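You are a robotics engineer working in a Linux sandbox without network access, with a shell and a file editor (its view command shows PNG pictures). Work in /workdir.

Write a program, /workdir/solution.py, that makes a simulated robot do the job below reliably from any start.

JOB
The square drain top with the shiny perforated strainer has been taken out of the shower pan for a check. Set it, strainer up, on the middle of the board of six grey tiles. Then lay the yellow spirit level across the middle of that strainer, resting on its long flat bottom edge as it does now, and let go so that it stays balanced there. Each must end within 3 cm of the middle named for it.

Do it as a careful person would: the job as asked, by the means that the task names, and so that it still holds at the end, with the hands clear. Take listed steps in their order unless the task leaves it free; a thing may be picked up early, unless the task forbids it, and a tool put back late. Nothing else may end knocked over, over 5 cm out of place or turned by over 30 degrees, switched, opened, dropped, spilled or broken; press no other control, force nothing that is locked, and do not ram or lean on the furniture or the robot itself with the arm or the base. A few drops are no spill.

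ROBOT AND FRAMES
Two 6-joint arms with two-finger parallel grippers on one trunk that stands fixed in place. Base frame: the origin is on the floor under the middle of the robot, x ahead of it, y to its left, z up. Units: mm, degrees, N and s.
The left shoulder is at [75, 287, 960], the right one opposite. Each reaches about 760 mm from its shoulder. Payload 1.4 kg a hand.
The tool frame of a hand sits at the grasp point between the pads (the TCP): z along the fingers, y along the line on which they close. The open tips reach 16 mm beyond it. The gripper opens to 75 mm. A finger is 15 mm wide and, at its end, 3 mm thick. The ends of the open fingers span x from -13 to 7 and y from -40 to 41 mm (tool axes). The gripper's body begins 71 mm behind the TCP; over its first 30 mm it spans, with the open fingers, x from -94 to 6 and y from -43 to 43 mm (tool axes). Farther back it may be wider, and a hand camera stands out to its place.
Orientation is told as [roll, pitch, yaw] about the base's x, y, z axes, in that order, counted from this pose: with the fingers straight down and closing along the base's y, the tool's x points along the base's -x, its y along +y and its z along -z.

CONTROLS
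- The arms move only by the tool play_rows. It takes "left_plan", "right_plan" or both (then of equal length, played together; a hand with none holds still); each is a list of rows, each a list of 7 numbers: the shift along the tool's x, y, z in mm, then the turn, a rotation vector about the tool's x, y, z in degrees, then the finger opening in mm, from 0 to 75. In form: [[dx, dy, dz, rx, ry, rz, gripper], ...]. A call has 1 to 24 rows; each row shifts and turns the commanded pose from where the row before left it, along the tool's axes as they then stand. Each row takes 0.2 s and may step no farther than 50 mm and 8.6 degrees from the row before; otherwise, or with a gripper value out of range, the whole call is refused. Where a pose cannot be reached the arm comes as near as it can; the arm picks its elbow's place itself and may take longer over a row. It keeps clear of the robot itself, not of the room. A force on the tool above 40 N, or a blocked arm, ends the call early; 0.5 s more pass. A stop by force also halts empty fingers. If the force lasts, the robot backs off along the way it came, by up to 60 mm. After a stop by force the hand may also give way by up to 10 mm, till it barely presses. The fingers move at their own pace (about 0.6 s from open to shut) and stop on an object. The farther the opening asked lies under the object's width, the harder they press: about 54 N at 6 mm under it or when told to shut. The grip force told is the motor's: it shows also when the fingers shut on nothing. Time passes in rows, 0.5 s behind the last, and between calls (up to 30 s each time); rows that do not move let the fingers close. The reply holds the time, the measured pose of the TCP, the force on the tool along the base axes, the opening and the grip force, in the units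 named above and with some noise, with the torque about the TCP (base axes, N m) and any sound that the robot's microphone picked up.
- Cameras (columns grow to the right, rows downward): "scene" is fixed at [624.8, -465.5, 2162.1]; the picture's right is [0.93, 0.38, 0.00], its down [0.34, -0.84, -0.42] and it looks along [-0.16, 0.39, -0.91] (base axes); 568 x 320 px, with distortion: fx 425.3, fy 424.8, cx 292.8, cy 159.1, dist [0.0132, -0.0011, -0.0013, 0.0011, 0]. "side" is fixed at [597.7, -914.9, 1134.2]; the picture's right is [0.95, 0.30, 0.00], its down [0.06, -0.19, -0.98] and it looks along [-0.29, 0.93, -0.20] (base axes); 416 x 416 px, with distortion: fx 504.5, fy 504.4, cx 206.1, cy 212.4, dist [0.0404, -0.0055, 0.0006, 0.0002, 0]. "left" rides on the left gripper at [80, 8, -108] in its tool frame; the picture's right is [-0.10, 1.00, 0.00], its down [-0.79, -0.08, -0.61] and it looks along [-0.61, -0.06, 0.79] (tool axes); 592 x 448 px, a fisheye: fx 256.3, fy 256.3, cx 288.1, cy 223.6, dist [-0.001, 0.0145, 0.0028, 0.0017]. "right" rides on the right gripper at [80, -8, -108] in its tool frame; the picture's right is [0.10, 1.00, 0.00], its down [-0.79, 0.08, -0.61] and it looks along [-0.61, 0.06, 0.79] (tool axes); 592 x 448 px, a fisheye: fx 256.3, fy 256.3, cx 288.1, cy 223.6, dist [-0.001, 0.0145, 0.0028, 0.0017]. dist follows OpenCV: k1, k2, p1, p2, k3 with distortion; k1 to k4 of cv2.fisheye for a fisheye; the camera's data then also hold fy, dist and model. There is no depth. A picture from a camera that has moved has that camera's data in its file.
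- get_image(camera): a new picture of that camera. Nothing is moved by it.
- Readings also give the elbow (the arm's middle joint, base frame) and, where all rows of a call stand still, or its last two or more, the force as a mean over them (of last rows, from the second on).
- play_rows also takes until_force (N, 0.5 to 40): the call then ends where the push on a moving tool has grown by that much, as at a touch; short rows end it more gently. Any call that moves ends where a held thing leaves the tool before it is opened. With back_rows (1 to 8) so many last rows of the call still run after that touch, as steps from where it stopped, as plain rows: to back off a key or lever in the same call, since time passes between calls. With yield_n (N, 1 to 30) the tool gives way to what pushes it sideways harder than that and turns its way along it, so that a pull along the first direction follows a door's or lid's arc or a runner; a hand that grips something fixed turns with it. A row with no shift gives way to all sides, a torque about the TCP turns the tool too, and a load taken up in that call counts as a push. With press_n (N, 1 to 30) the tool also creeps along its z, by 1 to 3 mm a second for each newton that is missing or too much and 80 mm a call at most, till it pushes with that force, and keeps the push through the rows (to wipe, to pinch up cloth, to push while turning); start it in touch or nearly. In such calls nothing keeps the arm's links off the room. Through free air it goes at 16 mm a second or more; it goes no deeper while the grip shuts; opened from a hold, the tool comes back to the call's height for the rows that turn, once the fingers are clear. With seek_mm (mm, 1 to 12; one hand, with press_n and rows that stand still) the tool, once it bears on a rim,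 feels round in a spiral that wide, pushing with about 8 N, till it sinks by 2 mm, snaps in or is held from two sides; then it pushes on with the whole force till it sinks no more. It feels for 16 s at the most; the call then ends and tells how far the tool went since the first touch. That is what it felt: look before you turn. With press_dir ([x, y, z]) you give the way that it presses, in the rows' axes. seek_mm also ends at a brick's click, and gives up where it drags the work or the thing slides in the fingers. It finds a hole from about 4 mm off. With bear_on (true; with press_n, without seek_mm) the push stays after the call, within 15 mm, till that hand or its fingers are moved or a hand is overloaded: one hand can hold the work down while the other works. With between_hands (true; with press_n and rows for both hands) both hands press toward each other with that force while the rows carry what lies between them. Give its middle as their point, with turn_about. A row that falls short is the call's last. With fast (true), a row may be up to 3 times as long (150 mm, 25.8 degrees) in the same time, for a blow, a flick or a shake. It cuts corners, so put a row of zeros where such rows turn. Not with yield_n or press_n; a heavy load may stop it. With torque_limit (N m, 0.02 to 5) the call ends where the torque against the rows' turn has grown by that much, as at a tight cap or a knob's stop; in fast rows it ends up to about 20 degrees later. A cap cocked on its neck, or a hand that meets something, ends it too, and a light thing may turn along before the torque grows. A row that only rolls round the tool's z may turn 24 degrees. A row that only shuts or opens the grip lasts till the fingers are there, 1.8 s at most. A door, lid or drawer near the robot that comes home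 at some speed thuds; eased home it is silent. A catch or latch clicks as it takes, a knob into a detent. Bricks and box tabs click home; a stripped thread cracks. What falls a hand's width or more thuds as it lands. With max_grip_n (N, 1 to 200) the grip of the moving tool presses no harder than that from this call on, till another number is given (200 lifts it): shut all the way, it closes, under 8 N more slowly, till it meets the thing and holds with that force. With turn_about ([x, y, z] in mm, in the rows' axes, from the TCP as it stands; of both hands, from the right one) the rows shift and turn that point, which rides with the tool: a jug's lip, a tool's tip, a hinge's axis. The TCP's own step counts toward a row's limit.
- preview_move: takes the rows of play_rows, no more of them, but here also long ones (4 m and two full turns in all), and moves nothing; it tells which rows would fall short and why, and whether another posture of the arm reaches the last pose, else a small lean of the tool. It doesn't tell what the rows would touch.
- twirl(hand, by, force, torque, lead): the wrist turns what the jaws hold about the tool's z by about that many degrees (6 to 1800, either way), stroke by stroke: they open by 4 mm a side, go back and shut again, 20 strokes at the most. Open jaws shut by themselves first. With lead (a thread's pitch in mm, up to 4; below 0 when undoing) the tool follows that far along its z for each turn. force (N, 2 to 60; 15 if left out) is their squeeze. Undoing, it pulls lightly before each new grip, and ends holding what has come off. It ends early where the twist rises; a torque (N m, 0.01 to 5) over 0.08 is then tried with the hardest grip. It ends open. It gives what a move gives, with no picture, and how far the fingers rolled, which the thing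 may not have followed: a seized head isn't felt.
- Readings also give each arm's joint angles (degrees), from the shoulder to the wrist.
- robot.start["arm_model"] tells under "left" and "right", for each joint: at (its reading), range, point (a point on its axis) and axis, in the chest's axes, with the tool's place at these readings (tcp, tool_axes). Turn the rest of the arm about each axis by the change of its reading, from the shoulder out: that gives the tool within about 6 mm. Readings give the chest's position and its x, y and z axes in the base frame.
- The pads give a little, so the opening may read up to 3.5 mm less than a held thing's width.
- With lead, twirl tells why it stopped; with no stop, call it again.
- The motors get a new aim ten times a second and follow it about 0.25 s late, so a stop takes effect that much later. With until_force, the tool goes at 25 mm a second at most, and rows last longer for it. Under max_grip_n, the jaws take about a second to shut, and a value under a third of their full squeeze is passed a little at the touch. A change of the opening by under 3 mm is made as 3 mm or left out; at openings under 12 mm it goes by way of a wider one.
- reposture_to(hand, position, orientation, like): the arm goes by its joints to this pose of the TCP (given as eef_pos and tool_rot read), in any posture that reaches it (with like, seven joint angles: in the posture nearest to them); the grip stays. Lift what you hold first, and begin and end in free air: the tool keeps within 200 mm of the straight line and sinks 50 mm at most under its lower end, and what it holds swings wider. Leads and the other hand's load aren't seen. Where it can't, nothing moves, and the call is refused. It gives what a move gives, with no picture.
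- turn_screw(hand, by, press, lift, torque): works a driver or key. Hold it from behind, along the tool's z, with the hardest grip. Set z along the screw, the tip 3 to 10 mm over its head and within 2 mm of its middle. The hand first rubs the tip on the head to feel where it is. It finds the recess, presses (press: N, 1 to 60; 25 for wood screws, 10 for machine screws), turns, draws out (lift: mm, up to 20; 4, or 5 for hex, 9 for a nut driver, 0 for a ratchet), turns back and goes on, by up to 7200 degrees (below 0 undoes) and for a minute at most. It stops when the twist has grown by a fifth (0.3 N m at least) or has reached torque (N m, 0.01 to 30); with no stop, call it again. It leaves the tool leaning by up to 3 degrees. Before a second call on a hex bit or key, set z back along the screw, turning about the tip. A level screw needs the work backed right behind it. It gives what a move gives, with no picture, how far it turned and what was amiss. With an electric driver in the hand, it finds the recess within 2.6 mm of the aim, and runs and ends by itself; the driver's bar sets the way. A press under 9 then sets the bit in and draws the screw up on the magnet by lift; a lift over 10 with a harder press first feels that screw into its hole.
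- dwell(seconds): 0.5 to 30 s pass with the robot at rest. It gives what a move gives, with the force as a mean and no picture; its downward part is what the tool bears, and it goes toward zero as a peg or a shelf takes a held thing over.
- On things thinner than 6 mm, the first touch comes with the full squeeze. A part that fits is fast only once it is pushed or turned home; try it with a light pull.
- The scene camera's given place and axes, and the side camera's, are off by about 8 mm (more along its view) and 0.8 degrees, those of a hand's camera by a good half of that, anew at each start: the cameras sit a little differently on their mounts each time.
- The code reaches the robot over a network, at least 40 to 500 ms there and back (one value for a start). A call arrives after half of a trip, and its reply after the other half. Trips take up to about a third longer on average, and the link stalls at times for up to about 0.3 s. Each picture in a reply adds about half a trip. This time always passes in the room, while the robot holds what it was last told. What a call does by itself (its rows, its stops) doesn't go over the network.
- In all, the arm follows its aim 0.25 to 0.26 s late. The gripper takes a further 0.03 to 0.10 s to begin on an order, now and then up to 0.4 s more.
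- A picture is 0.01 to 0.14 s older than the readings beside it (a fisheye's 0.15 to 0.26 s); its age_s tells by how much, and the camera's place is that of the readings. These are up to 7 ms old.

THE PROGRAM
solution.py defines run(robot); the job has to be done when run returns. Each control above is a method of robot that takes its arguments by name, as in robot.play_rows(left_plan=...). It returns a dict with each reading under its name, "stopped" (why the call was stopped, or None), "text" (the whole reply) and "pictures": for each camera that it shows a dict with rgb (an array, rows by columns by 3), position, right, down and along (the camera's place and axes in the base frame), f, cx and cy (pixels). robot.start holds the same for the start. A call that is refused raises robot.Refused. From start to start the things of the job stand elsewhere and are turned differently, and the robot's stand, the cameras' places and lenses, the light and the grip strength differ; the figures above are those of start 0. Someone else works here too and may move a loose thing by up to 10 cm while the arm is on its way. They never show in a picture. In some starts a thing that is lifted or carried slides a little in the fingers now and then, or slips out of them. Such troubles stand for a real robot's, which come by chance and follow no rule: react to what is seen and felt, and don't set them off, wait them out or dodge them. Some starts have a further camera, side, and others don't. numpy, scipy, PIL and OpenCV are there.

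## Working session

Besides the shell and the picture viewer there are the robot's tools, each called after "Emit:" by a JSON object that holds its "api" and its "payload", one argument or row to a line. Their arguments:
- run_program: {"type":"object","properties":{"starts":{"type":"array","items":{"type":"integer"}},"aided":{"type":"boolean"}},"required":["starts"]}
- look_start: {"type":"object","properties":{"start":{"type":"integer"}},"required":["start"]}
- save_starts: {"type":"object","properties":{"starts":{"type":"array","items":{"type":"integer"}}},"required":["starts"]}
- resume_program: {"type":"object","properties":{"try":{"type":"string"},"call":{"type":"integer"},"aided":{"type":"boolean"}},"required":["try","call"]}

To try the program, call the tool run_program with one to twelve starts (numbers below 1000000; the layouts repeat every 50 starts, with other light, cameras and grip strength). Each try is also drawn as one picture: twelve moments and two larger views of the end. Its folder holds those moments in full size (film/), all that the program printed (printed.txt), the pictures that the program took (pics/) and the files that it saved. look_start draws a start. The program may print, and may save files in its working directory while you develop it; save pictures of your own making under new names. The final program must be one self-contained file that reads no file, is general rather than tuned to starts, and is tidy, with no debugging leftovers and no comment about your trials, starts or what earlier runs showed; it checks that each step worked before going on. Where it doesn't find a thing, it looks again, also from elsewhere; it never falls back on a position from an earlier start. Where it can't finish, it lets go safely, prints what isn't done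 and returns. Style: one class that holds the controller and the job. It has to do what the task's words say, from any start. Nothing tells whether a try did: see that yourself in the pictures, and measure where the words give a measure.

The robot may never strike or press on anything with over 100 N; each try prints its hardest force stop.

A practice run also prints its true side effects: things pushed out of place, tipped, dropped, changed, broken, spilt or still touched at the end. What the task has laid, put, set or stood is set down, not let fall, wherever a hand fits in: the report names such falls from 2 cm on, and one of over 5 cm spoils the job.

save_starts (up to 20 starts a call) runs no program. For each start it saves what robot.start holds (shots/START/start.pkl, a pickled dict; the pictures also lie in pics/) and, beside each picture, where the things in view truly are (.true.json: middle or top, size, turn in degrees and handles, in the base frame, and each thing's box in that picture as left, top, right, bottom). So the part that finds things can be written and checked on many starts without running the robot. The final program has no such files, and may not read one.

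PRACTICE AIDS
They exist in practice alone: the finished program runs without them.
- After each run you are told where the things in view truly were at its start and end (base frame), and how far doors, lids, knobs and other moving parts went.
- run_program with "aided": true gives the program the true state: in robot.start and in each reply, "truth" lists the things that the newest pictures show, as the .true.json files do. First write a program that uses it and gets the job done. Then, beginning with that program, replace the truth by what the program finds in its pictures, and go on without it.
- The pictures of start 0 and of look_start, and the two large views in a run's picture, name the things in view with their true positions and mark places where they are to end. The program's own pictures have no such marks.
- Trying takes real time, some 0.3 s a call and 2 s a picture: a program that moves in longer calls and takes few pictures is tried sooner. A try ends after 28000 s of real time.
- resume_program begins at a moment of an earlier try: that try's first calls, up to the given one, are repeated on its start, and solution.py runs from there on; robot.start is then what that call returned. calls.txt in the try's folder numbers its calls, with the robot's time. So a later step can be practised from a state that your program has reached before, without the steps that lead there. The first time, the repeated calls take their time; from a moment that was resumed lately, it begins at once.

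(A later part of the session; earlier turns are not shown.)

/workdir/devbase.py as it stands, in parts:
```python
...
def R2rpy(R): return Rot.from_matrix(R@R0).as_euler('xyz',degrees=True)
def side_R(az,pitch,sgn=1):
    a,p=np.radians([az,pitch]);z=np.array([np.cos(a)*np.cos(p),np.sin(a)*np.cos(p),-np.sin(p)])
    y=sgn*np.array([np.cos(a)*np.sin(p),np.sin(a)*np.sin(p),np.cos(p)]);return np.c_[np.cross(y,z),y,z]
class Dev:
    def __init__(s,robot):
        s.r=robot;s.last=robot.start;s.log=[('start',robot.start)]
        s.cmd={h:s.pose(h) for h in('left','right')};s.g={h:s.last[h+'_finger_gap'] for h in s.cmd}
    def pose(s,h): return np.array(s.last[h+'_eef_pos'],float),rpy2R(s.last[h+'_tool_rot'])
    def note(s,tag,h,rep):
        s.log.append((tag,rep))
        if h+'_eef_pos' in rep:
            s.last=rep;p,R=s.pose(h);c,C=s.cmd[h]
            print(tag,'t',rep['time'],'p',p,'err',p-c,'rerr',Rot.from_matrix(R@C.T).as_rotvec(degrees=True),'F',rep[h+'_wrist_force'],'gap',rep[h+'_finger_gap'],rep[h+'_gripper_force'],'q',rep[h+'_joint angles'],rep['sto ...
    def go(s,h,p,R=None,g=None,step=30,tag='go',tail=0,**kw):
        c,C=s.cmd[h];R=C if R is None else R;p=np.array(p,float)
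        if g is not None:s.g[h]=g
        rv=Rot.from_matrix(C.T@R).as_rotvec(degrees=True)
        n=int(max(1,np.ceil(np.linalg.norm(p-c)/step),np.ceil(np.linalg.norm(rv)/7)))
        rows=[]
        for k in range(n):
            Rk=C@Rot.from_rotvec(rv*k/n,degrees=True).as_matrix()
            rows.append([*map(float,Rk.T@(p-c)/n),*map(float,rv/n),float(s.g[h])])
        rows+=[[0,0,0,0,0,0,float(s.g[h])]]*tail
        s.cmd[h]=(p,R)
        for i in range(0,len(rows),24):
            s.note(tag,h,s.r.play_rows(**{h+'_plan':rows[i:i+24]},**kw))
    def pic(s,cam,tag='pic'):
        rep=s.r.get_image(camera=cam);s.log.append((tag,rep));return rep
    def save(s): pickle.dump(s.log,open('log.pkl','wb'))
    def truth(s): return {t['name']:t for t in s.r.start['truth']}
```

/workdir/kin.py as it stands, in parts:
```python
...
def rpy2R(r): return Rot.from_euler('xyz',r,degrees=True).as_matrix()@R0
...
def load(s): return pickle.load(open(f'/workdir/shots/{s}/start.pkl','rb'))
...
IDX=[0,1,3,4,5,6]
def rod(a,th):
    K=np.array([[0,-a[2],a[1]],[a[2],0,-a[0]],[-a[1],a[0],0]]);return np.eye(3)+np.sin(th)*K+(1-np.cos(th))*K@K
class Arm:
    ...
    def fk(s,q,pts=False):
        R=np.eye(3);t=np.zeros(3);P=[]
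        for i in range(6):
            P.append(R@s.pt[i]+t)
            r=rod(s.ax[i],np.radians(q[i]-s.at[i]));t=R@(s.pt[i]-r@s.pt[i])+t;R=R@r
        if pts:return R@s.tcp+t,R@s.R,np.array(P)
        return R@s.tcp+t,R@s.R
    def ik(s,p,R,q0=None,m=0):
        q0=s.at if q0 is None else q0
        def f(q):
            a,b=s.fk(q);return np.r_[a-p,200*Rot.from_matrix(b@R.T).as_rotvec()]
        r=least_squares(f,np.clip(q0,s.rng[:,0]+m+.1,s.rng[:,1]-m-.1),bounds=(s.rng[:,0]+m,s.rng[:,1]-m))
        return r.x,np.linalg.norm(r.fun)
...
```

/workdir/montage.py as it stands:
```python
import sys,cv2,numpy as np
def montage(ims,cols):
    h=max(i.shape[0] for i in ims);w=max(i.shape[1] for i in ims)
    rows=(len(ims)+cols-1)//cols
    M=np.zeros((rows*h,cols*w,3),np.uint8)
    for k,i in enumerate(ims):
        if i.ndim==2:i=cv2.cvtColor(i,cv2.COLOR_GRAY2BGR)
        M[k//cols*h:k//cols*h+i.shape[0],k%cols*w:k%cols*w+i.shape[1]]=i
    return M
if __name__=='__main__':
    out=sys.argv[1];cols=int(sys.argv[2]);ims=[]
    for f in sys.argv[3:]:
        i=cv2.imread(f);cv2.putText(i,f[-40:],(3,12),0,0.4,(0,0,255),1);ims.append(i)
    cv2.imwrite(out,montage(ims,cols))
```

View /workdir/runs/003_start0/film.png

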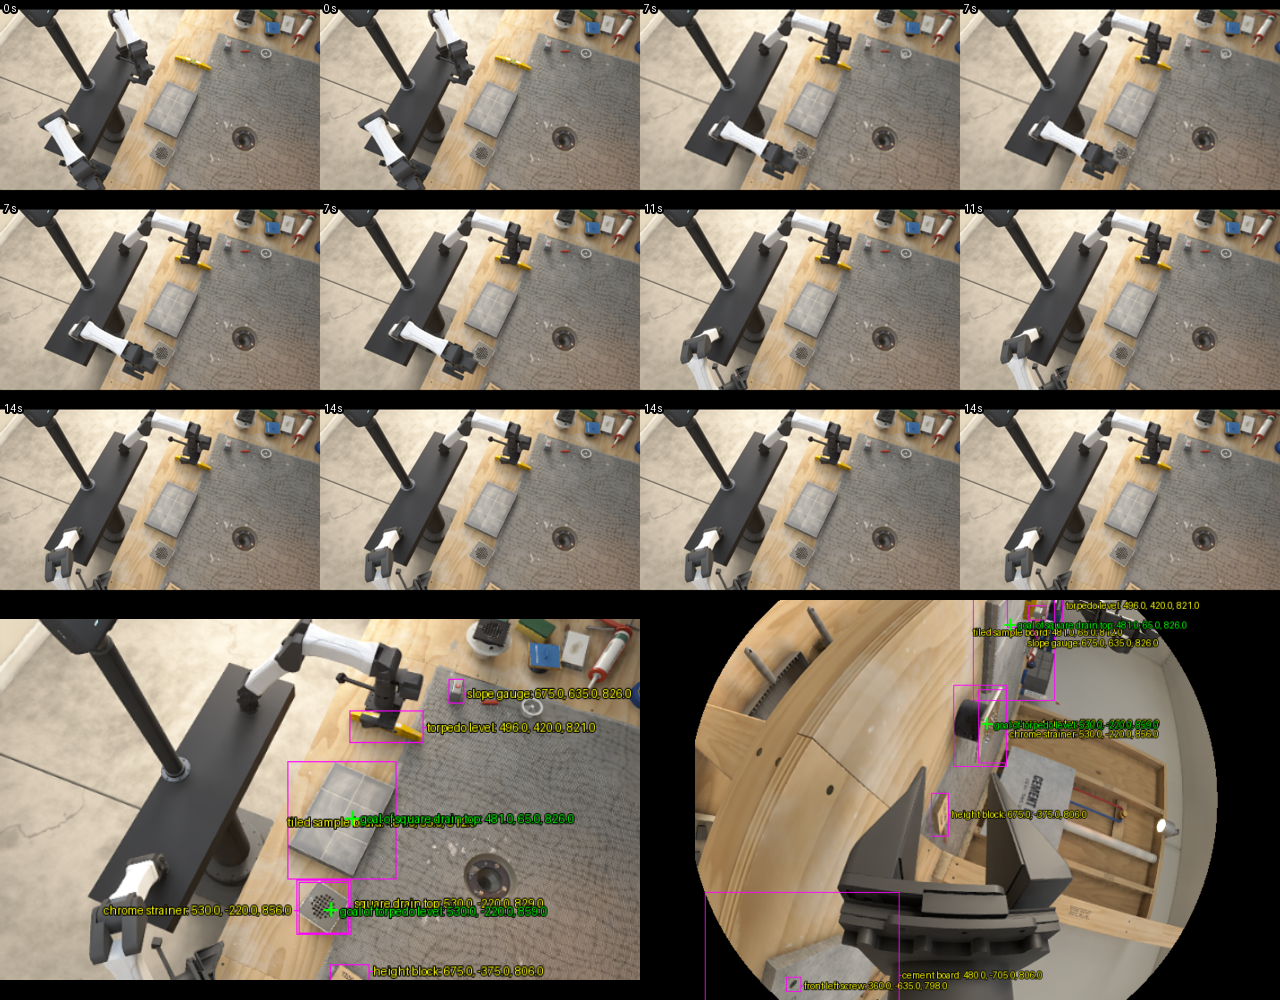

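```bash
cd /workdir; cat > t1.py <<'E'
from kin import *
np.set_printoptions(precision=0,suppress=True,linewidth=170)
d=load(0);A=Arm(d,'left')
for pitch in (0,10,20,25,30,40):
  print('pitch',pitch)
  for z in (825,870,910,950,1000):
    o=''
    for r in range(200,700,40):
        R=rpy2R([0,-pitch,0]);p=np.array([60+r,300,z])
        best=A.ik(p,R,np.array([0,40,60,60,90,0.]))
        q=best[0];m=np.min(np.r_[q-A.rng[:,0],A.rng[:,1]-q])
        o+= f'{r}:{m:3.0f} ' if best[1]<1 else f'{r}:  - '
    print(z,o)
E
python3 t1.py; python3 montage.py tmp/m1.png 3 runs/003_start0/pics/{004_left,007_right,011_right,015_right,016_side,019_side}.png
```

```text
pitch 0
825 200: 38 240: 48 280: 46 320: 42 360: 37 400: 31 440: 22 480:  4 520:  - 560:  - 600:  - 640:  - 680:  - 
870 200: 39 240: 38 280: 36 320: 33 360: 28 400: 22 440: 13 480:  - 520:  - 560:  - 600:  - 640:  - 680:  - 
910 200: 29 240: 29 280: 27 320: 24 360: 20 400: 14 440:  4 480:  - 520:  - 560:  - 600:  - 640:  - 680:  - 
950 200: 19 240: 19 280: 18 320: 16 360: 11 400:  5 440:  - 480:  - 520:  - 560:  - 600:  - 640:  - 680:  - 
1000 200:  8 240:  8 280:  7 320:  4 360:  - 400:  - 440:  - 480:  - 520:  - 560:  - 600:  - 640:  - 680:  - 
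pitch 10
825 200: 30 240: 38 280: 48 320: 55 360: 51 400: 47 440: 41 480: 32 520: 16 560:  - 600:  - 640:  - 680:  - 
870 200: 36 240: 44 280: 47 320: 45 360: 42 400: 38 440: 32 480: 23 520:  - 560:  - 600:  - 640:  - 680:  - 
910 200: 36 240: 38 280: 38 320: 36 360: 34 400: 30 440: 24 480: 13 520:  - 560:  - 600:  - 640:  - 680:  - 
950 200: 26 240: 28 280: 29 320: 27 360: 25 400: 21 440: 14 480:  - 520:  - 560:  - 600:  - 640:  - 680:  - 
1000 200: 15 240: 17 280: 17 320: 16 360: 13 400:  8 440:  - 480:  - 520:  - 560:  - 600:  - 640:  - 680:  - 
pitch 20
825 200: 21 240: 29 280: 37 320: 47 360: 57 400: 62 440: 58 480: 52 520: 43 560: 29 600:  - 640:  - 680:  - 
870 200: 28 240: 35 280: 43 320: 52 360: 56 400: 53 440: 49 480: 43 520: 35 560:  - 600:  - 640:  - 680:  - 
910 200: 36 240: 42 280: 48 320: 49 360: 47 400: 45 440: 41 480: 35 520: 25 560:  - 600:  - 640:  - 680:  - 
950 200: 34 240: 37 280: 39 320: 39 360: 38 400: 36 440: 32 480: 26 520: 11 560:  - 600:  - 640:  - 680:  - 
1000 200: 23 240: 26 280: 28 320: 28 360: 27 400: 24 440: 20 480: 10 520:  - 560:  - 600:  - 640:  - 680:  - 
pitch 25
825 200: 16 240: 24 280: 32 320: 41 360: 51 400: 62 440: 66 480: 61 520: 54 560: 44 600:  - 640:  - 680:  - 
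870 200: 24 240: 31 280: 38 320: 47 360: 56 400: 61 440: 57 480: 52 520: 45 560: 34 600:  - 640:  - 680:  - 
910 200: 32 240: 38 280: 45 320: 53 360: 54 400: 52 440: 49 480: 44 520: 37 560: 22 600:  - 640:  - 680:  - 
950 200: 37 240: 42 280: 44 320: 45 360: 45 400: 43 440: 40 480: 35 520: 27 560:  - 600:  - 640:  - 680:  - 
1000 200: 26 240: 30 280: 33 320: 34 360: 34 400: 32 440: 29 480: 23 520:  - 560:  - 600:  - 640:  - 680:  - 
pitch 30
825 200: 12 240: 19 280: 27 320: 36 360: 46 400: 56 440: 67 480: 70 520: 64 560: 56 600: 33 640:  - 680:  - 
870 200: 20 240: 26 280: 33 320: 41 360: 50 400: 60 440: 65 480: 61 520: 55 560: 47 600: 12 640:  - 680:  - 
910 200: 28 240: 33 280: 40 320: 48 360: 56 400: 60 440: 57 480: 53 520: 47 560: 38 600:  - 640:  - 680:  - 
950 200: 37 240: 42 280: 48 320: 51 360: 52 400: 51 440: 48 480: 45 520: 38 560: 27 600:  - 640:  - 680:  - 
1000 200: 30 240: 35 280: 38 320: 40 360: 40 400: 40 440: 37 480: 33 520: 25 560:  - 600:  - 640:  - 680:  - 
pitch 40
825 200:  3 240:  9 280: 17 320: 26 360: 35 400: 44 440: 55 480: 66 520: 78 560: 72 600: 62 640: 35 680:  - 
870 200: 12 240: 17 280: 23 320: 31 360: 39 400: 49 440: 59 480: 70 520: 74 560: 69 600: 58 640: 22 680:  - 
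910 200: 20 240: 24 280: 30 320: 37 360: 45 400: 54 440: 64 480: 71 520: 67 560: 61 600: 50 640:  - 680:  - 
950 200: 29 240: 33 280: 38 320: 44 360: 52 400: 60 440: 65 480: 62 520: 58 560: 52 600: 39 640:  - 680:  - 
1000 200: 37 240: 44 280: 49 320: 52 360: 54 400: 54 440: 53 480: 51 520: 47 560: 40 600:  - 640:  - 680:  - 
```

View /workdir/tmp/m1.png

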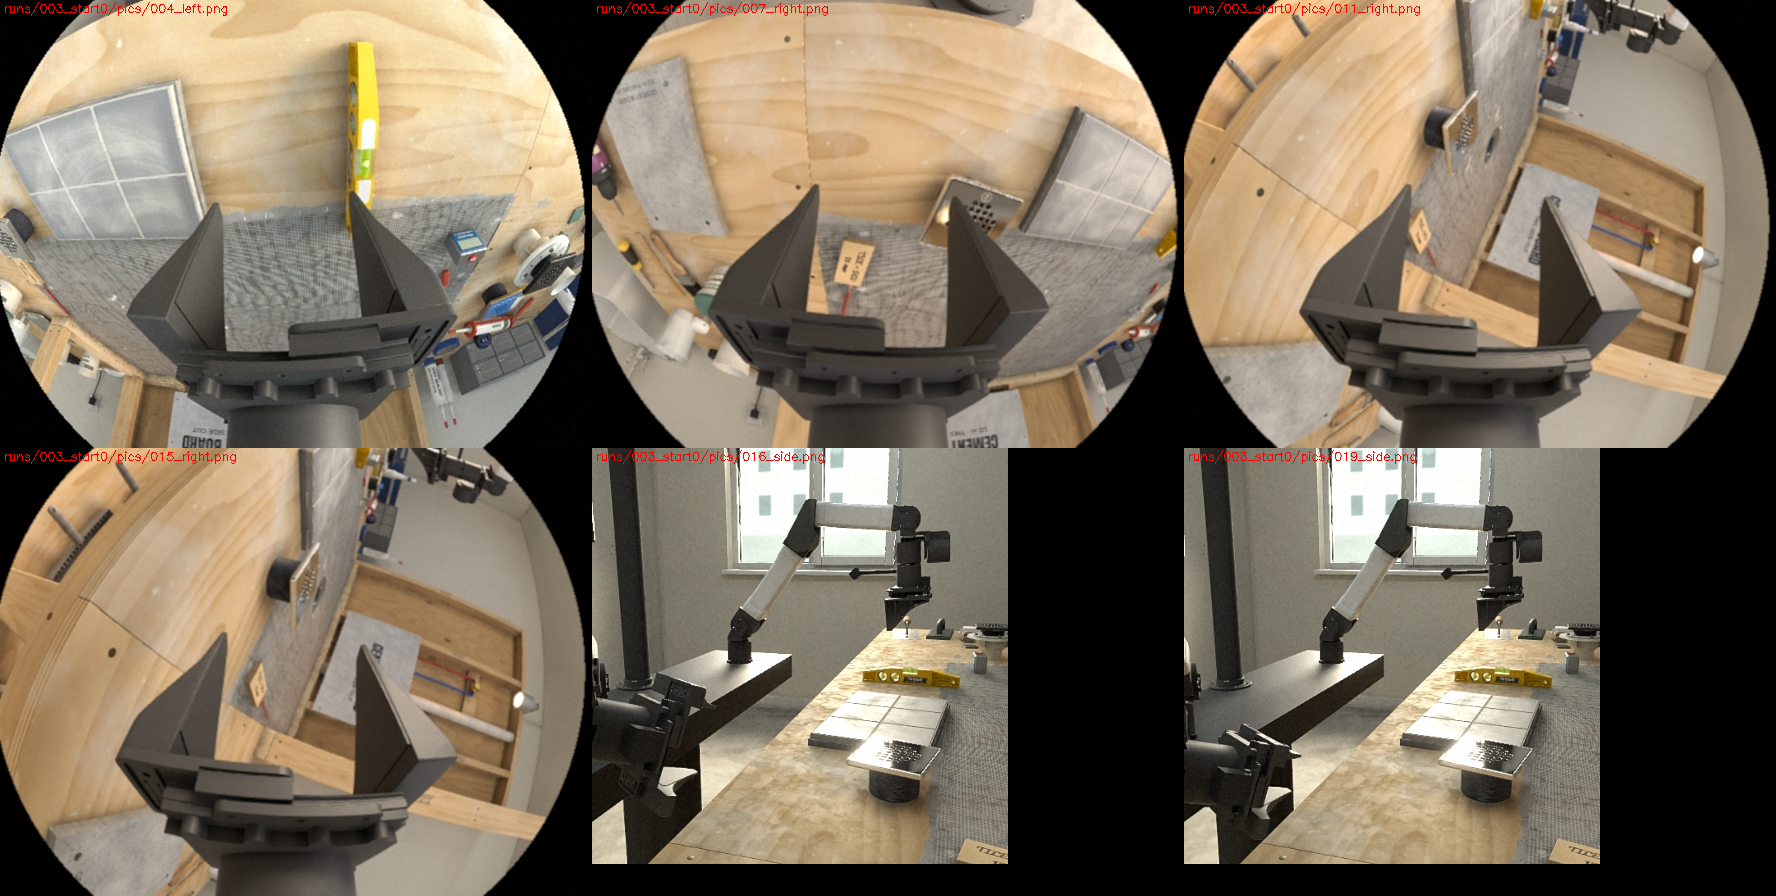

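```bash
cd /workdir; cat > cam.py <<'E'
import numpy as np,cv2
def axes(c): return np.array([c['right'],c['down'],c['along']],float)
def project(c,P,R=None,pos=None):
    R=axes(c) if R is None else R;pos=c['position'] if pos is None else pos
    X=(np.asarray(P,float)-pos)@R.T;d=c['dist']
    if c['model']=='fisheye':
        r=np.hypot(X[...,0],X[...,1])+1e-9;th=np.arctan2(r,X[...,2]);t2=th*th
        k=th*(1+t2*(d[0]+t2*(d[1]+t2*(d[2]+t2*d[3]))))/r
        x,y=X[...,0]*k,X[...,1]*k
    else:
        a,b=X[...,0]/X[...,2],X[...,1]/X[...,2];r2=a*a+b*b;k=1+r2*(d[0]+r2*(d[1]+r2*d[4]))
        x=a*k+2*d[2]*a*b+d[3]*(r2+2*a*a);y=b*k+d[2]*(r2+2*b*b)+2*d[3]*a*b
    return np.stack([c['f']*x+c['cx'],c['fy']*y+c['cy']],-1)
def rect(c,o,u,v,ur,vr,s=1):
    U,V=np.meshgrid(np.arange(ur[0],ur[1],1/s),np.arange(vr[0],vr[1],1/s))
    P=np.array(o)+U[...,None]*np.array(u)+V[...,None]*np.array(v)
    m=project(c,P).astype(np.float32)
    return cv2.remap(np.ascontiguousarray(c['rgb'][...,::-1]),m[...,0],m[...,1],cv2.INTER_CUBIC)
def grid(im,ur,vr,s,step=20):
    im=im.copy();o=im.copy()
    for u in range(int(np.ceil(ur[0]/step))*step,ur[1],step):
        x=int((u-ur[0])*s);cv2.line(o,(x,0),(x,9999),(0,0,255) if u==0 else (0,255,0),1);cv2.putText(im,str(u),(x+1,10),0,.35,(0,0,255));cv2.putText(o,str(u),(x+1,10),0,.35,(0,0,255))
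    for v in range(int(np.ceil(vr[0]/step))*step,vr[1],step):
        y=int((v-vr[0])*s);cv2.line(o,(0,y),(9999,y),(0,0,255) if v==0 else (0,255,0),1);cv2.putText(im,str(v),(1,y-1),0,.35,(0,0,255));cv2.putText(o,str(v),(1,y-1),0,.35,(0,0,255))
    return cv2.addWeighted(im,.7,o,.3,0)
E
cat > t2.py <<'E'
from kin import *;from cam import *;from montage import montage
ims=[]
for s,h,ax in((3,'left',1),(9,'left',1),(6,'left',0)):
    d=load(s);p=np.array(d[h+'_eef_pos']);R=rpy2R(d[h+'_tool_rot'])
    o=p-44*R[:,0] if ax==1 else p
    im=rect(d['pictures']['side'],o,R[:,ax],R[:,2],(-120,120),(-280,40),2.5);im=(255*(im/255.)**.55).astype(np.uint8)
    ims.append(grid(im,(-120,120),(-280,40),2.5))
cv2.imwrite('tmp/m1.png',montage(ims,3))
E
python3 t2.py
```

```text
(no output)
```

View /workdir/tmp/m1.png

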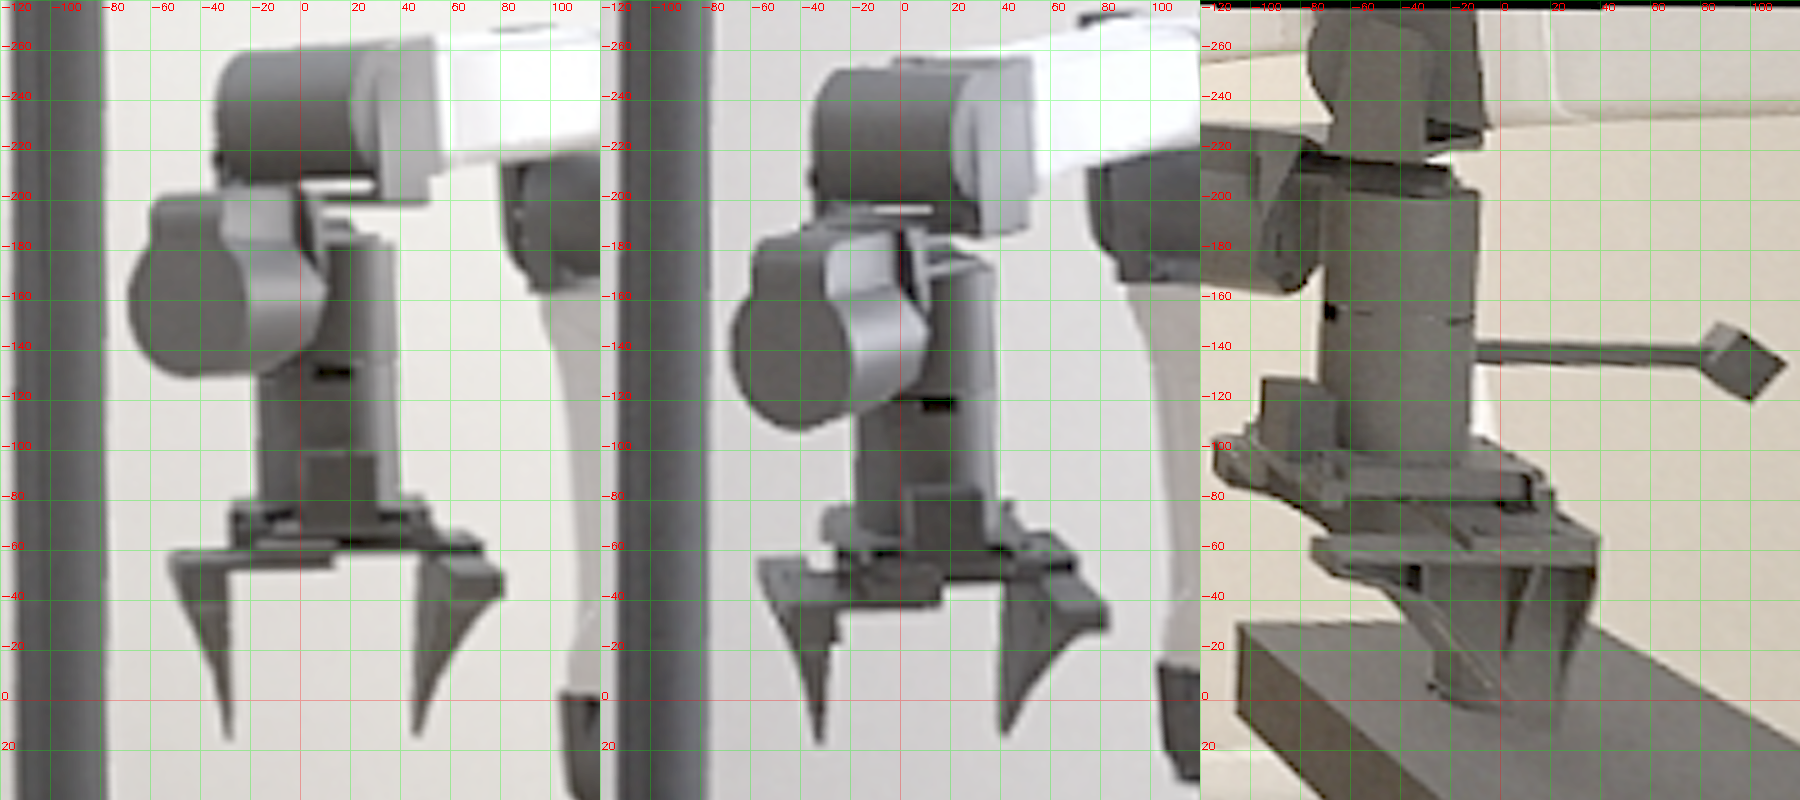

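```bash
cd /workdir; cat > truecam.py <<'E'
from kin import *;from cam import *
import itertools
np.set_printoptions(precision=1,suppress=True,linewidth=170)
def corners(t):
    s=np.array(t['size'])/2;a=np.radians(t['yaw']);R=rod([0,0,1],a)
    return np.array(list(itertools.product([-1,1],repeat=3)))*s@R.T+t['centre']
def truecam(c,things,verbose=False):
    H,W=c['rgb'].shape[:2]
    th=[t for t in things if 'box' in t and 'size' in t and t.get('tilt',0)==0]
    def f(x):
        R=axes(c)@Rot.from_rotvec(x[3:],degrees=True).as_matrix().T;o=[]
        for t in th:
            u=project(c,corners(t),R,c['position']+x[:3]);b=np.r_[u.min(0),u.max(0)];B=np.array(t['box'])
            ok=(B>1)&(B<np.array([W,H,W,H])-2);o+=list(((b-B)*ok))
        return np.r_[o,x[:3]/30,x[3:]/10]
    r=least_squares(f,np.zeros(6),loss='soft_l1')
    if verbose:print([t['name'] for t in th],r.fun)
    return r.x,np.sqrt(np.mean(r.fun[:-6]**2)),len(th)
if __name__=='__main__':
  for s in range(10):
    d=load(s)
    for cn in ('left','right','scene'):
        things=json.load(open(f'shots/{s}/pics/000_{cn}.true.json'))['things']
        print(s,cn,*truecam(d['pictures'][cn],things,s==0))
E
python3 truecam.py
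```

```text
['square drain top', 'tiled sample board', 'torpedo level', 'cement board', 'chrome strainer'] [-4.4 -9.5 26.5  3.3  0.2 -2.4 -0.1  0.  -3.5  0.6  0.1  0.6 -0.   4.5  1.  -2.1 -3.6 -1.7 31.5  4.9 -0.5 -0.3  0.2  0.  -0.3 -0. ]
0 left [-15.   -7.8   7.4   0.2  -2.9  -0.3] 9.73608911254606 5
['square drain top', 'tiled sample board', 'torpedo level', 'cement board', 'chrome strainer'] [-44.8 -12.7   7.7  17.9  -1.2   7.8  -0.6 -10.9  -8.2  -2.3  15.5   4.7   0.1   0.1  16.   -0.3 -54.7  -3.5   6.5  19.6  -0.4  -1.   -0.9  -0.1  -0.5   0.1]
0 right [-12.7 -30.7 -25.9  -0.6  -5.5   1.2] 18.36624954795216 5
['square drain top', 'tiled sample board', 'torpedo level', 'chrome strainer'] [-1.  -1.8  1.7  3.   1.9  0.6 -0.5 -0.3 -0.2 -1.3 -0.6  1.3 -1.2 -2.   1.9  0.6  0.5  2.4  3.3 -0.4 -0.1 -0.1]
0 scene [ 16.1  72.4 100.   -3.9  -0.5  -0.6] 1.4480488423179843 4
1 left [-16.5  -9.3  19.1   1.1  -1.    0.2] 7.136344356706821 5
1 right [  5.7 -13.1 -11.7   3.7   0.6  -5.2] 13.304746081329862 5
1 scene [ 7.3 88.  59.4 -5.   0.4  0.6] 1.508389320240856 4
2 left [-19.  -19.1   0.9   0.8  -3.7   3.2] 15.889022835539945 5
2 right [13.3 18.8 21.9  0.2  0.5 -1.3] 3.4109565218038846 3
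2 scene [13.   1.5 -1.3  0.4  0.9  0.4] 1.694435117308682 5
3 left [-13.7  -8.8  16.1   2.1  -0.1   0.3] 13.754689829512875 5
3 right [ 6.1 -4.8  2.8 -0.2 -1.1  5.5] 6.657607887687233 3
3 scene [-12.6 -28.   20.6   0.9  -0.9   0.3] 3.545888813183002 5
4 left [-13.9 -13.9   3.4   2.8  -0.9  -3. ] 9.041934363155875 5
4 right [ 13.6 -31.7  -1.9   0.9   0.1  -0.6] 11.348085922383977 5
4 scene [  1.4 -29.7  25.8   0.5  -0.4  -0.1] 4.339155622661145 5
5 left [ -5.5  -2.7 -12.6   1.3  -3.4   0.2] 9.113951411515787 5
5 right [ 4.  -2.3  0.5  2.6  2.3 -0.7] 11.215904748583696 7
5 scene [ -8.4 -10.7   4.6   0.5  -0.5   0.1] 1.8086461996401528 5
6 left [-19.1   8.2   3.4  -3.9  -2.7  -2.3] 10.471295948409393 5
6 right [48.2 28.  41.7  1.4  8.9  3.2] 21.0448421139799 4
6 scene [ 18.9 102.9  44.9  -4.7   1.3  -0.8] 11.275690473475763 5
7 left [-5.9 -8.7 10.3  1.6 -1.3  0. ] 20.000603936015516 4
7 right [ 26.1 -20.5  11.7   0.8   0.9   1.1] 2.4716455740076455 3
7 scene [  7.  -11.2  21.6   0.4  -0.1   0.9] 5.222443985299537 5
8 left [-9.8 -8.8 16.7 -0.2 -1.  -1.2] 17.082145825341634 5
8 right [ 5.7 16.9 17.8 -0.6  1.2  2.9] 2.9888450863491824 3
8 scene [-6.8  3.7 -7.4  0.2  0.2 -0.4] 1.6469030084046985 5
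9 left [-4.5 -9.9 12.8  2.9  2.2  4.1] 15.029914618642632 5
9 right [10.6  8.6 20.9  3.5  0.7 -2.6] 4.044246147549189 3
9 scene [-6.  86.5 46.4 -5.6 -0.4 -0.7] 1.2521962922438525 4
```

```bash
cd /workdir; python3 - <<'E'
s=open('devbase.py').read()
k=open('kin.py').read()
arm=k[k.index('IDX='):k.index('def side_R')]
s=s.replace('class Dev:',arm+'class Dev:')
s=s.replace("    def pose(s,h):","        s.arm={h:Arm(robot.start,h) for h in s.cmd}\n    def q(s,h): return np.array(s.last[h+'_joint angles'])[IDX]\n    def pose(s,h):")
s=s.replace("    def pic(s,","""    def goj(s,h,p,R,g=None,tag='goj',**kw):
        A=s.arm[h];c,C=s.cmd[h];p=np.array(p,float)
        if g is not None:s.g[h]=g
        q0,_=A.ik(c,C,s.q(h));q1,e=A.ik(p,R,q0,m=2)
        if e>1: print('UNREACH',p,e,q1)
        n=int(np.ceil(np.abs(q1-q0).max()/4))+1
        while True:
            P=[(c,C)]+[A.fk(q0+(q1-q0)*k/n) for k in range(1,n+1)]
            rows=[[*map(float,a[1].T@(b[0]-a[0])),*map(float,Rot.from_matrix(a[1].T@b[1]).as_rotvec(degrees=True)),float(s.g[h])] for a,b in zip(P,P[1:])]
            if all(np.linalg.norm(r[:3])<40 and np.linalg.norm(r[3:6])<8 for r in rows):break
            n+=1
        s.cmd[h]=(P[-1][0],Rot.from_matrix(P[-1][1]).as_matrix())
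        for i in range(0,len(rows),24):
            s.note(tag,h,s.r.play_rows(**{h+'_plan':rows[i:i+24]},**kw))
    def pic(s,""")
s=s.replace("rep['stopped'],list(rep.get('pictures',{})))","rep['stopped'],[k for k in rep if ' hand' in k])")
open('devbase.py','w').write(s)
E
cat > exp2.py <<'E'
def run(robot):
    D=Dev(robot)
    try:
        T=D.truth();c=np.array(T['square drain top']['centre']);b=np.array(T['tiled sample board']['centre']);l=np.array(T['torpedo level']['centre'])
        def pics(*a):
            D.note('dwell',h,robot.dwell(seconds=0.5))
            for x in a:D.pic(x)
        h='left'
        D.goj('left',[b[0]+20,b[1],980],rpy2R([0,-25,0]));pics('left')
        D.goj('left',[l[0]+20,l[1],960],rpy2R([0,-20,0]));pics('left')
        D.goj('left',[l[0],l[1],890],rpy2R([0,-20,0]));pics('left','side')
        D.goj('left',[l[0],l[1],960],rpy2R([0,-20,0]))
        h='right'
        D.goj('right',[c[0]+30,c[1],950],rpy2R([0,-25,0]));pics('right','scene')
        D.goj('right',[c[0]+50,c[1],900],rpy2R([0,-15,0]));pics('right')
        D.goj('right',[c[0]-30,c[1]-50,980],rpy2R([0,-25,0]));pics('right')
        R=side_R(48,10);u=np.array([np.cos(np.radians(48)),np.sin(np.radians(48)),0])
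        p=np.r_[c[:2],960]-120*u
        D.goj('right',p,R);pics('right','side')
        D.go('right',p-[0,0,50],R);pics('right','side')
        D.go('right',p-[0,0,80],R,g=36);pics('right','side')
        D.go('right',p-[0,0,90],R,g=36);pics('right','side','scene')
        for k in range(3): D.go('right',p-[0,0,90-2*k-2],R,g=36)
    finally: D.save()
E
cat devbase.py exp2.py > solution.py
```

```text
(no output)
```

Emit:
{"api": "run_program", "payload": {
  "starts": [0,10],
  "aided": true
}}

```text
start 0: the program ran to its end; ended at 45 s after 41 calls; force stops 0; side effects: none; picture: runs/004_start0/film.png
truly, at the start (base frame, mm): square drain top middle [530.0, -220.0, 829.0], turned -90.0 degrees; tiled sample board middle [481.0, 65.0, 812.0], turned 85.0 degrees; torpedo level middle [496.0, 420.0, 821.0], turned 0.0 degrees; cement board middle [480.0, -705.0, 806.0], turned -90.0 degrees; chrome strainer middle [530.0, -220.0, 856.0], turned -90.0 degrees
truly, at the end (base frame, mm): square drain top middle [530.0, -220.0, 829.0], turned -90.0 degrees; tiled sample board middle [481.0, 65.0, 812.0], turned 85.0 degrees; torpedo level middle [496.0, 420.0, 821.0], turned 0.0 degrees; chrome strainer middle [530.0, -220.0, 856.0], turned -90.0 degrees; height block middle [675.0, -375.0, 806.0], turned -12.0 degrees; gauge power button middle [675.0, 634.0, 853.0], slid to -0.0 (shut 0.0, open 2.0); slope gauge middle [675.0, 635.0, 826.0], turned -84.0 degrees; pencil middle [825.0, -395.0, 803.0], turned -10.0 degrees; cement board middle [480.0, -705.0, 806.0], turned -90.0 degrees; strainer hook middle [812.0, 610.0, 804.0], turned -70.0 degrees
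truly, parts that move: gauge power button slides from 0 (shut) to 2 (open) mm: -0 at the start, -0 to -0 on the way, -0 at the end
8.7 69.3 13.8 81.5 92.2  8.4]
goj t 21.8 p [ 577.3 -218.4  897.8] err [-1.2  1.8 -1.6] rerr [-0.2  0.2  0.3] F [-4.7, -0.2, -0.3] gap 75.0 0.1 q [9.0, 66.8, 0.0, 19.2, 78.8, 92.4, 8.4] None []
dwell t 22.9 p [ 577.7 -218.6  898.5] err [-0.8  1.6 -0.9] rerr [-0.2  0.1  0.2] F [-2.4, 0.5, -1.0] gap 75.0 0.0 q [9.0, 66.7, 0.0, 19.1, 78.9, 92.4, 8.4] None []
goj t 27.2 p [ 500.3 -269.9  975.3] err [ 0.3  0.1 -4.7] rerr [-0.2  0.8 -0.4] F [7.0, 1.2, 1.5] gap 75.0 0.1 q [4.3, 24.9, 0.0, 75.9, 55.1, 92.0, 4.2] None []
dwell t 28.3 p [ 500.2 -269.9  975.2] err [ 0.2  0.1 -4.8] rerr [-0.2  0.8 -0.4] F [5.4, 0.9, 1.4] gap 75.0 0.1 q [4.3, 24.9, 0.0, 75.9, 55.1, 92.0, 4.2] None []
goj t 33.5 p [ 451.8 -307.2  955.2] err [ 2.1  2.  -4.8] rerr [-0.2  0.5 -0.3] F [3.6, -2.4, -1.6] gap 75.0 0.0 q [-26.7, 20.8, 0.0, 128.3, -24.4, 18.7, 57.0] None []
dwell t 34.6 p [ 451.8 -307.2  955.1] err [ 2.1  2.  -4.9] rerr [-0.2  0.5 -0.3] F [3.3, -2.3, -0.6] gap 75.0 0.0 q [-26.7, 20.8, 0.0, 128.3, -24.4, 18.7, 57.0] None []
go t 36.0 p [ 451.5 -308.2  915.9] err [1.8 1.  5.9] rerr [-0.5 -0.5 -0.2] F [-1.8, 0.1, 2.9] gap 75.0 0.1 q [-26.9, 28.2, 0.0, 130.4, -34.9, 18.4, 57.0] None []
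dwell t 37.1 p [ 451.1 -308.1  915.2] err [1.4 1.1 5.2] rerr [-0.5 -0.5 -0.2] F [-0.9, -1.0, 2.9] gap 75.0 0.2 q [-26.9, 28.2, 0.0, 130.5, -35.0, 18.4, 57.0] None []
go t 38.2 p [ 450.3 -308.3  885.4] err [0.6 0.9 5.4] rerr [-0.3 -0.4 -0.3] F [0.2, -0.1, 2.1] gap 36.0 0.0 q [-27.0, 34.5, 0.0, 131.1, -42.1, 18.4, 57.4] None []
dwell t 39.3 p [ 450.2 -308.2  885.4] err [0.5 1.  5.4] rerr [-0.3 -0.4 -0.3] F [-0.8, -0.1, 1.4] gap 36.0 0.0 q [-27.0, 34.5, 0.0, 131.1, -42.1, 18.4, 57.4] None []
go t 40.5 p [ 448.2 -307.6  873.4] err [-1.5  1.6  3.4] rerr [-0.3  0.1 -0.1] F [-1.4, 0.9, 1.3] gap 36.0 0.0 q [-27.0, 36.6, 0.0, 131.0, -42.5, 18.2, 56.3] None []
dwell t 41.6 p [ 448.2 -307.6  873.4] err [-1.5  1.6  3.4] rerr [-0.3  0.1 -0.1] F [-1.8, 0.6, 1.3] gap 36.0 0.1 q [-27.0, 36.6, 0.0, 131.0, -42.5, 18.2, 56.3] None []
go t 42.9 p [ 448.2 -307.8  873.6] err [-1.5  1.4  1.6] rerr [-0.3  0.1 -0.1] F [1.0, 1.3, -0.6] gap 36.0 0.1 q [-27.0, 36.5, 0.0, 130.9, -42.4, 18.2, 56.2] None []
go t 43.7 p [ 448.3 -307.3  873.6] err [-1.4  1.9 -0.4] rerr [-0.3  0.3  0. ] F [0.7, 1.3, -2.9] gap 36.0 0.1 q [-26.9, 36.5, 0.0, 130.9, -42.3, 18.2, 56.3] None []
go t 44.5 p [ 448.2 -307.8  873.3] err [-1.5  1.4 -2.7] rerr [-0.1  0.6  0. ] F [-0.1, 2.8, -1.1] gap 36.0 0.1 q [-27.0, 36.5, 0.0, 130.8, -41.7, 18.2, 56.2] None []

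start 10: the program ran to its end; ended at 62 s after 41 calls; force stops 0; side effects: none; picture: runs/004_start10/film.png
truly, at the start (base frame, mm): square drain top middle [530.0, -220.0, 829.0], turned -90.0 degrees; tiled sample board middle [448.0, -18.0, 812.0], turned 179.0 degrees; torpedo level middle [416.0, 230.0, 821.0], turned 0.0 degrees; cement board middle [480.0, -705.0, 806.0], turned -90.0 degrees; chrome strainer middle [530.0, -220.0, 856.0], turned -90.0 degrees
truly, at the end (base frame, mm): square drain top middle [530.0, -220.0, 829.0], turned -90.0 degrees; tiled sample board middle [448.0, -18.0, 812.0], turned 179.0 degrees; torpedo level middle [416.0, 230.0, 821.0], turned 0.0 degrees; chrome strainer middle [530.0, -220.0, 856.0], turned -90.0 degrees; height block middle [675.0, -375.0, 806.0], turned -12.0 degrees; pencil middle [825.0, -395.0, 803.0], turned -10.0 degrees; cement board middle [480.0, -705.0, 806.0], turned -90.0 degrees
60212 [ 8.7 69.3 13.8 81.6 92.3  8.4]
goj t 30.0 p [ 578.4 -217.5  904.9] err [-0.1  2.7  5.5] rerr [ 0.  -0.6  0.1] F [-2.0, 0.8, 0.9] gap 74.9 0.0 q [9.1, 67.0, 0.0, 17.1, 79.9, 92.4, 8.6] None []
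dwell t 31.5 p [ 578.5 -217.5  904.9] err [-0.   2.7  5.5] rerr [ 0.  -0.6  0.1] F [-2.9, -0.4, 1.0] gap 74.9 0.1 q [9.1, 67.0, 0.0, 17.1, 79.9, 92.4, 8.6] None []
goj t 36.5 p [ 499.8 -268.2  975.4] err [-0.2  1.8 -4.6] rerr [-0.1  0.7  0.1] F [7.7, 2.1, 2.6] gap 74.9 0.0 q [4.5, 24.8, 0.0, 76.1, 55.0, 92.0, 4.0] None []
dwell t 38.0 p [ 499.7 -268.3  975.2] err [-0.3  1.7 -4.8] rerr [-0.1  0.8  0.1] F [5.2, 0.8, 2.1] gap 74.9 0.1 q [4.5, 24.8, 0.0, 76.1, 55.0, 91.9, 4.0] None []
goj t 43.8 p [ 451.5 -309.   956.8] err [ 1.8  0.2 -3.2] rerr [-0.   0.6 -0.1] F [3.5, -2.6, 0.5] gap 74.9 0.2 q [-26.9, 20.7, 0.0, 127.8, -23.2, 18.3, 56.5] None []
dwell t 45.2 p [ 451.5 -309.   956.8] err [ 1.8  0.2 -3.2] rerr [-0.   0.6 -0.1] F [3.1, -1.8, -1.5] gap 74.9 0.2 q [-26.9, 20.7, 0.0, 127.8, -23.2, 18.3, 56.5] None []
go t 47.7 p [ 451.5 -308.1  913.5] err [1.8 1.1 3.5] rerr [-0.4 -0.6 -0.1] F [-1.3, -1.8, 1.9] gap 74.9 0.0 q [-26.8, 28.8, 0.0, 130.4, -35.7, 18.2, 57.1] None []
dwell t 49.2 p [ 451.4 -308.   913.4] err [1.7 1.2 3.4] rerr [-0.5 -0.5 -0.1] F [-0.2, -1.0, 1.6] gap 74.9 0.0 q [-26.8, 28.8, 0.0, 130.4, -35.7, 18.2, 57.1] None []
go t 52.0 p [ 451.1 -308.4  884.1] err [1.4 0.8 4.1] rerr [-0.3 -0.3 -0.1] F [-0.5, -0.1, 1.6] gap 35.9 0.0 q [-26.9, 34.9, 0.0, 130.7, -41.8, 18.2, 57.2] None []
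dwell t 53.3 p [ 451.1 -308.4  884.1] err [1.4 0.8 4.1] rerr [-0.3 -0.3 -0.1] F [-0.3, -0.2, 2.4] gap 35.9 0.1 q [-26.9, 34.9, 0.0, 130.7, -41.8, 18.2, 57.2] None []
go t 55.6 p [ 450.3 -307.3  873.7] err [0.6 1.9 3.7] rerr [-0.3 -0.4 -0.1] F [-0.3, -0.8, 2.6] gap 35.9 0.0 q [-26.8, 37.1, 0.0, 130.9, -44.5, 18.2, 57.3] None []
dwell t 57.0 p [ 450.3 -307.5  873.6] err [0.6 1.7 3.6] rerr [-0.3 -0.4 -0.1] F [-1.5, 0.0, 2.1] gap 35.9 0.1 q [-26.8, 37.1, 0.0, 130.9, -44.5, 18.2, 57.3] None []
go t 59.8 p [ 450.1 -307.6  873.4] err [0.4 1.6 1.4] rerr [-0.2 -0.2 -0.1] F [-1.7, 0.3, 1.4] gap 35.9 0.0 q [-26.9, 37.1, 0.0, 130.9, -44.3, 18.2, 57.3] None []
go t 60.9 p [ 449.9 -307.8  873.3] err [ 0.2  1.4 -0.7] rerr [-0.1 -0.1 -0.1] F [-0.4, 1.4, -0.5] gap 35.9 0.1 q [-26.9, 37.1, 0.0, 130.9, -44.1, 18.2, 57.3] None []
go t 62.0 p [ 449.5 -307.1  873.2] err [-0.2  2.1 -2.8] rerr [ 0.1  0.2 -0.1] F [-0.3, 1.0, -4.0] gap 35.9 0.1 q [-26.8, 37.0, 0.0, 130.9, -43.7, 18.2, 57.3] None []
```

```bash
cd /workdir; ls runs/004_start0/pics/*.png | xargs -n1 basename | tr '\n' ' '; python3 montage.py tmp/m1.png 3 $(ls runs/004_start0/pics/*{left,right}.png | grep -v 000_ | sort | head -9);  python3 montage.py tmp/m2.png 3 $(ls runs/004_start0/pics/*right.png | tail -1) $(ls runs/004_start0/pics/*side.png | tail -1) $(ls runs/004_start0/pics/*scene.png | tail -1) $(ls runs/004_start10/pics/*right.png | tail -1) $(ls runs/004_start10/pics/*side.png | tail -1) $(ls runs/004_start10/pics/*scene.png | tail -1)
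```

```text
000_left.png 000_right.png 000_scene.png 000_side.png 003_left.png 007_left.png 010_left.png 011_side.png 016_right.png 017_scene.png 020_right.png 024_right.png 028_right.png 029_side.png 032_right.png 033_side.png 037_right.png 038_side.png 041_right.png 042_side.png 043_scene.png 
```

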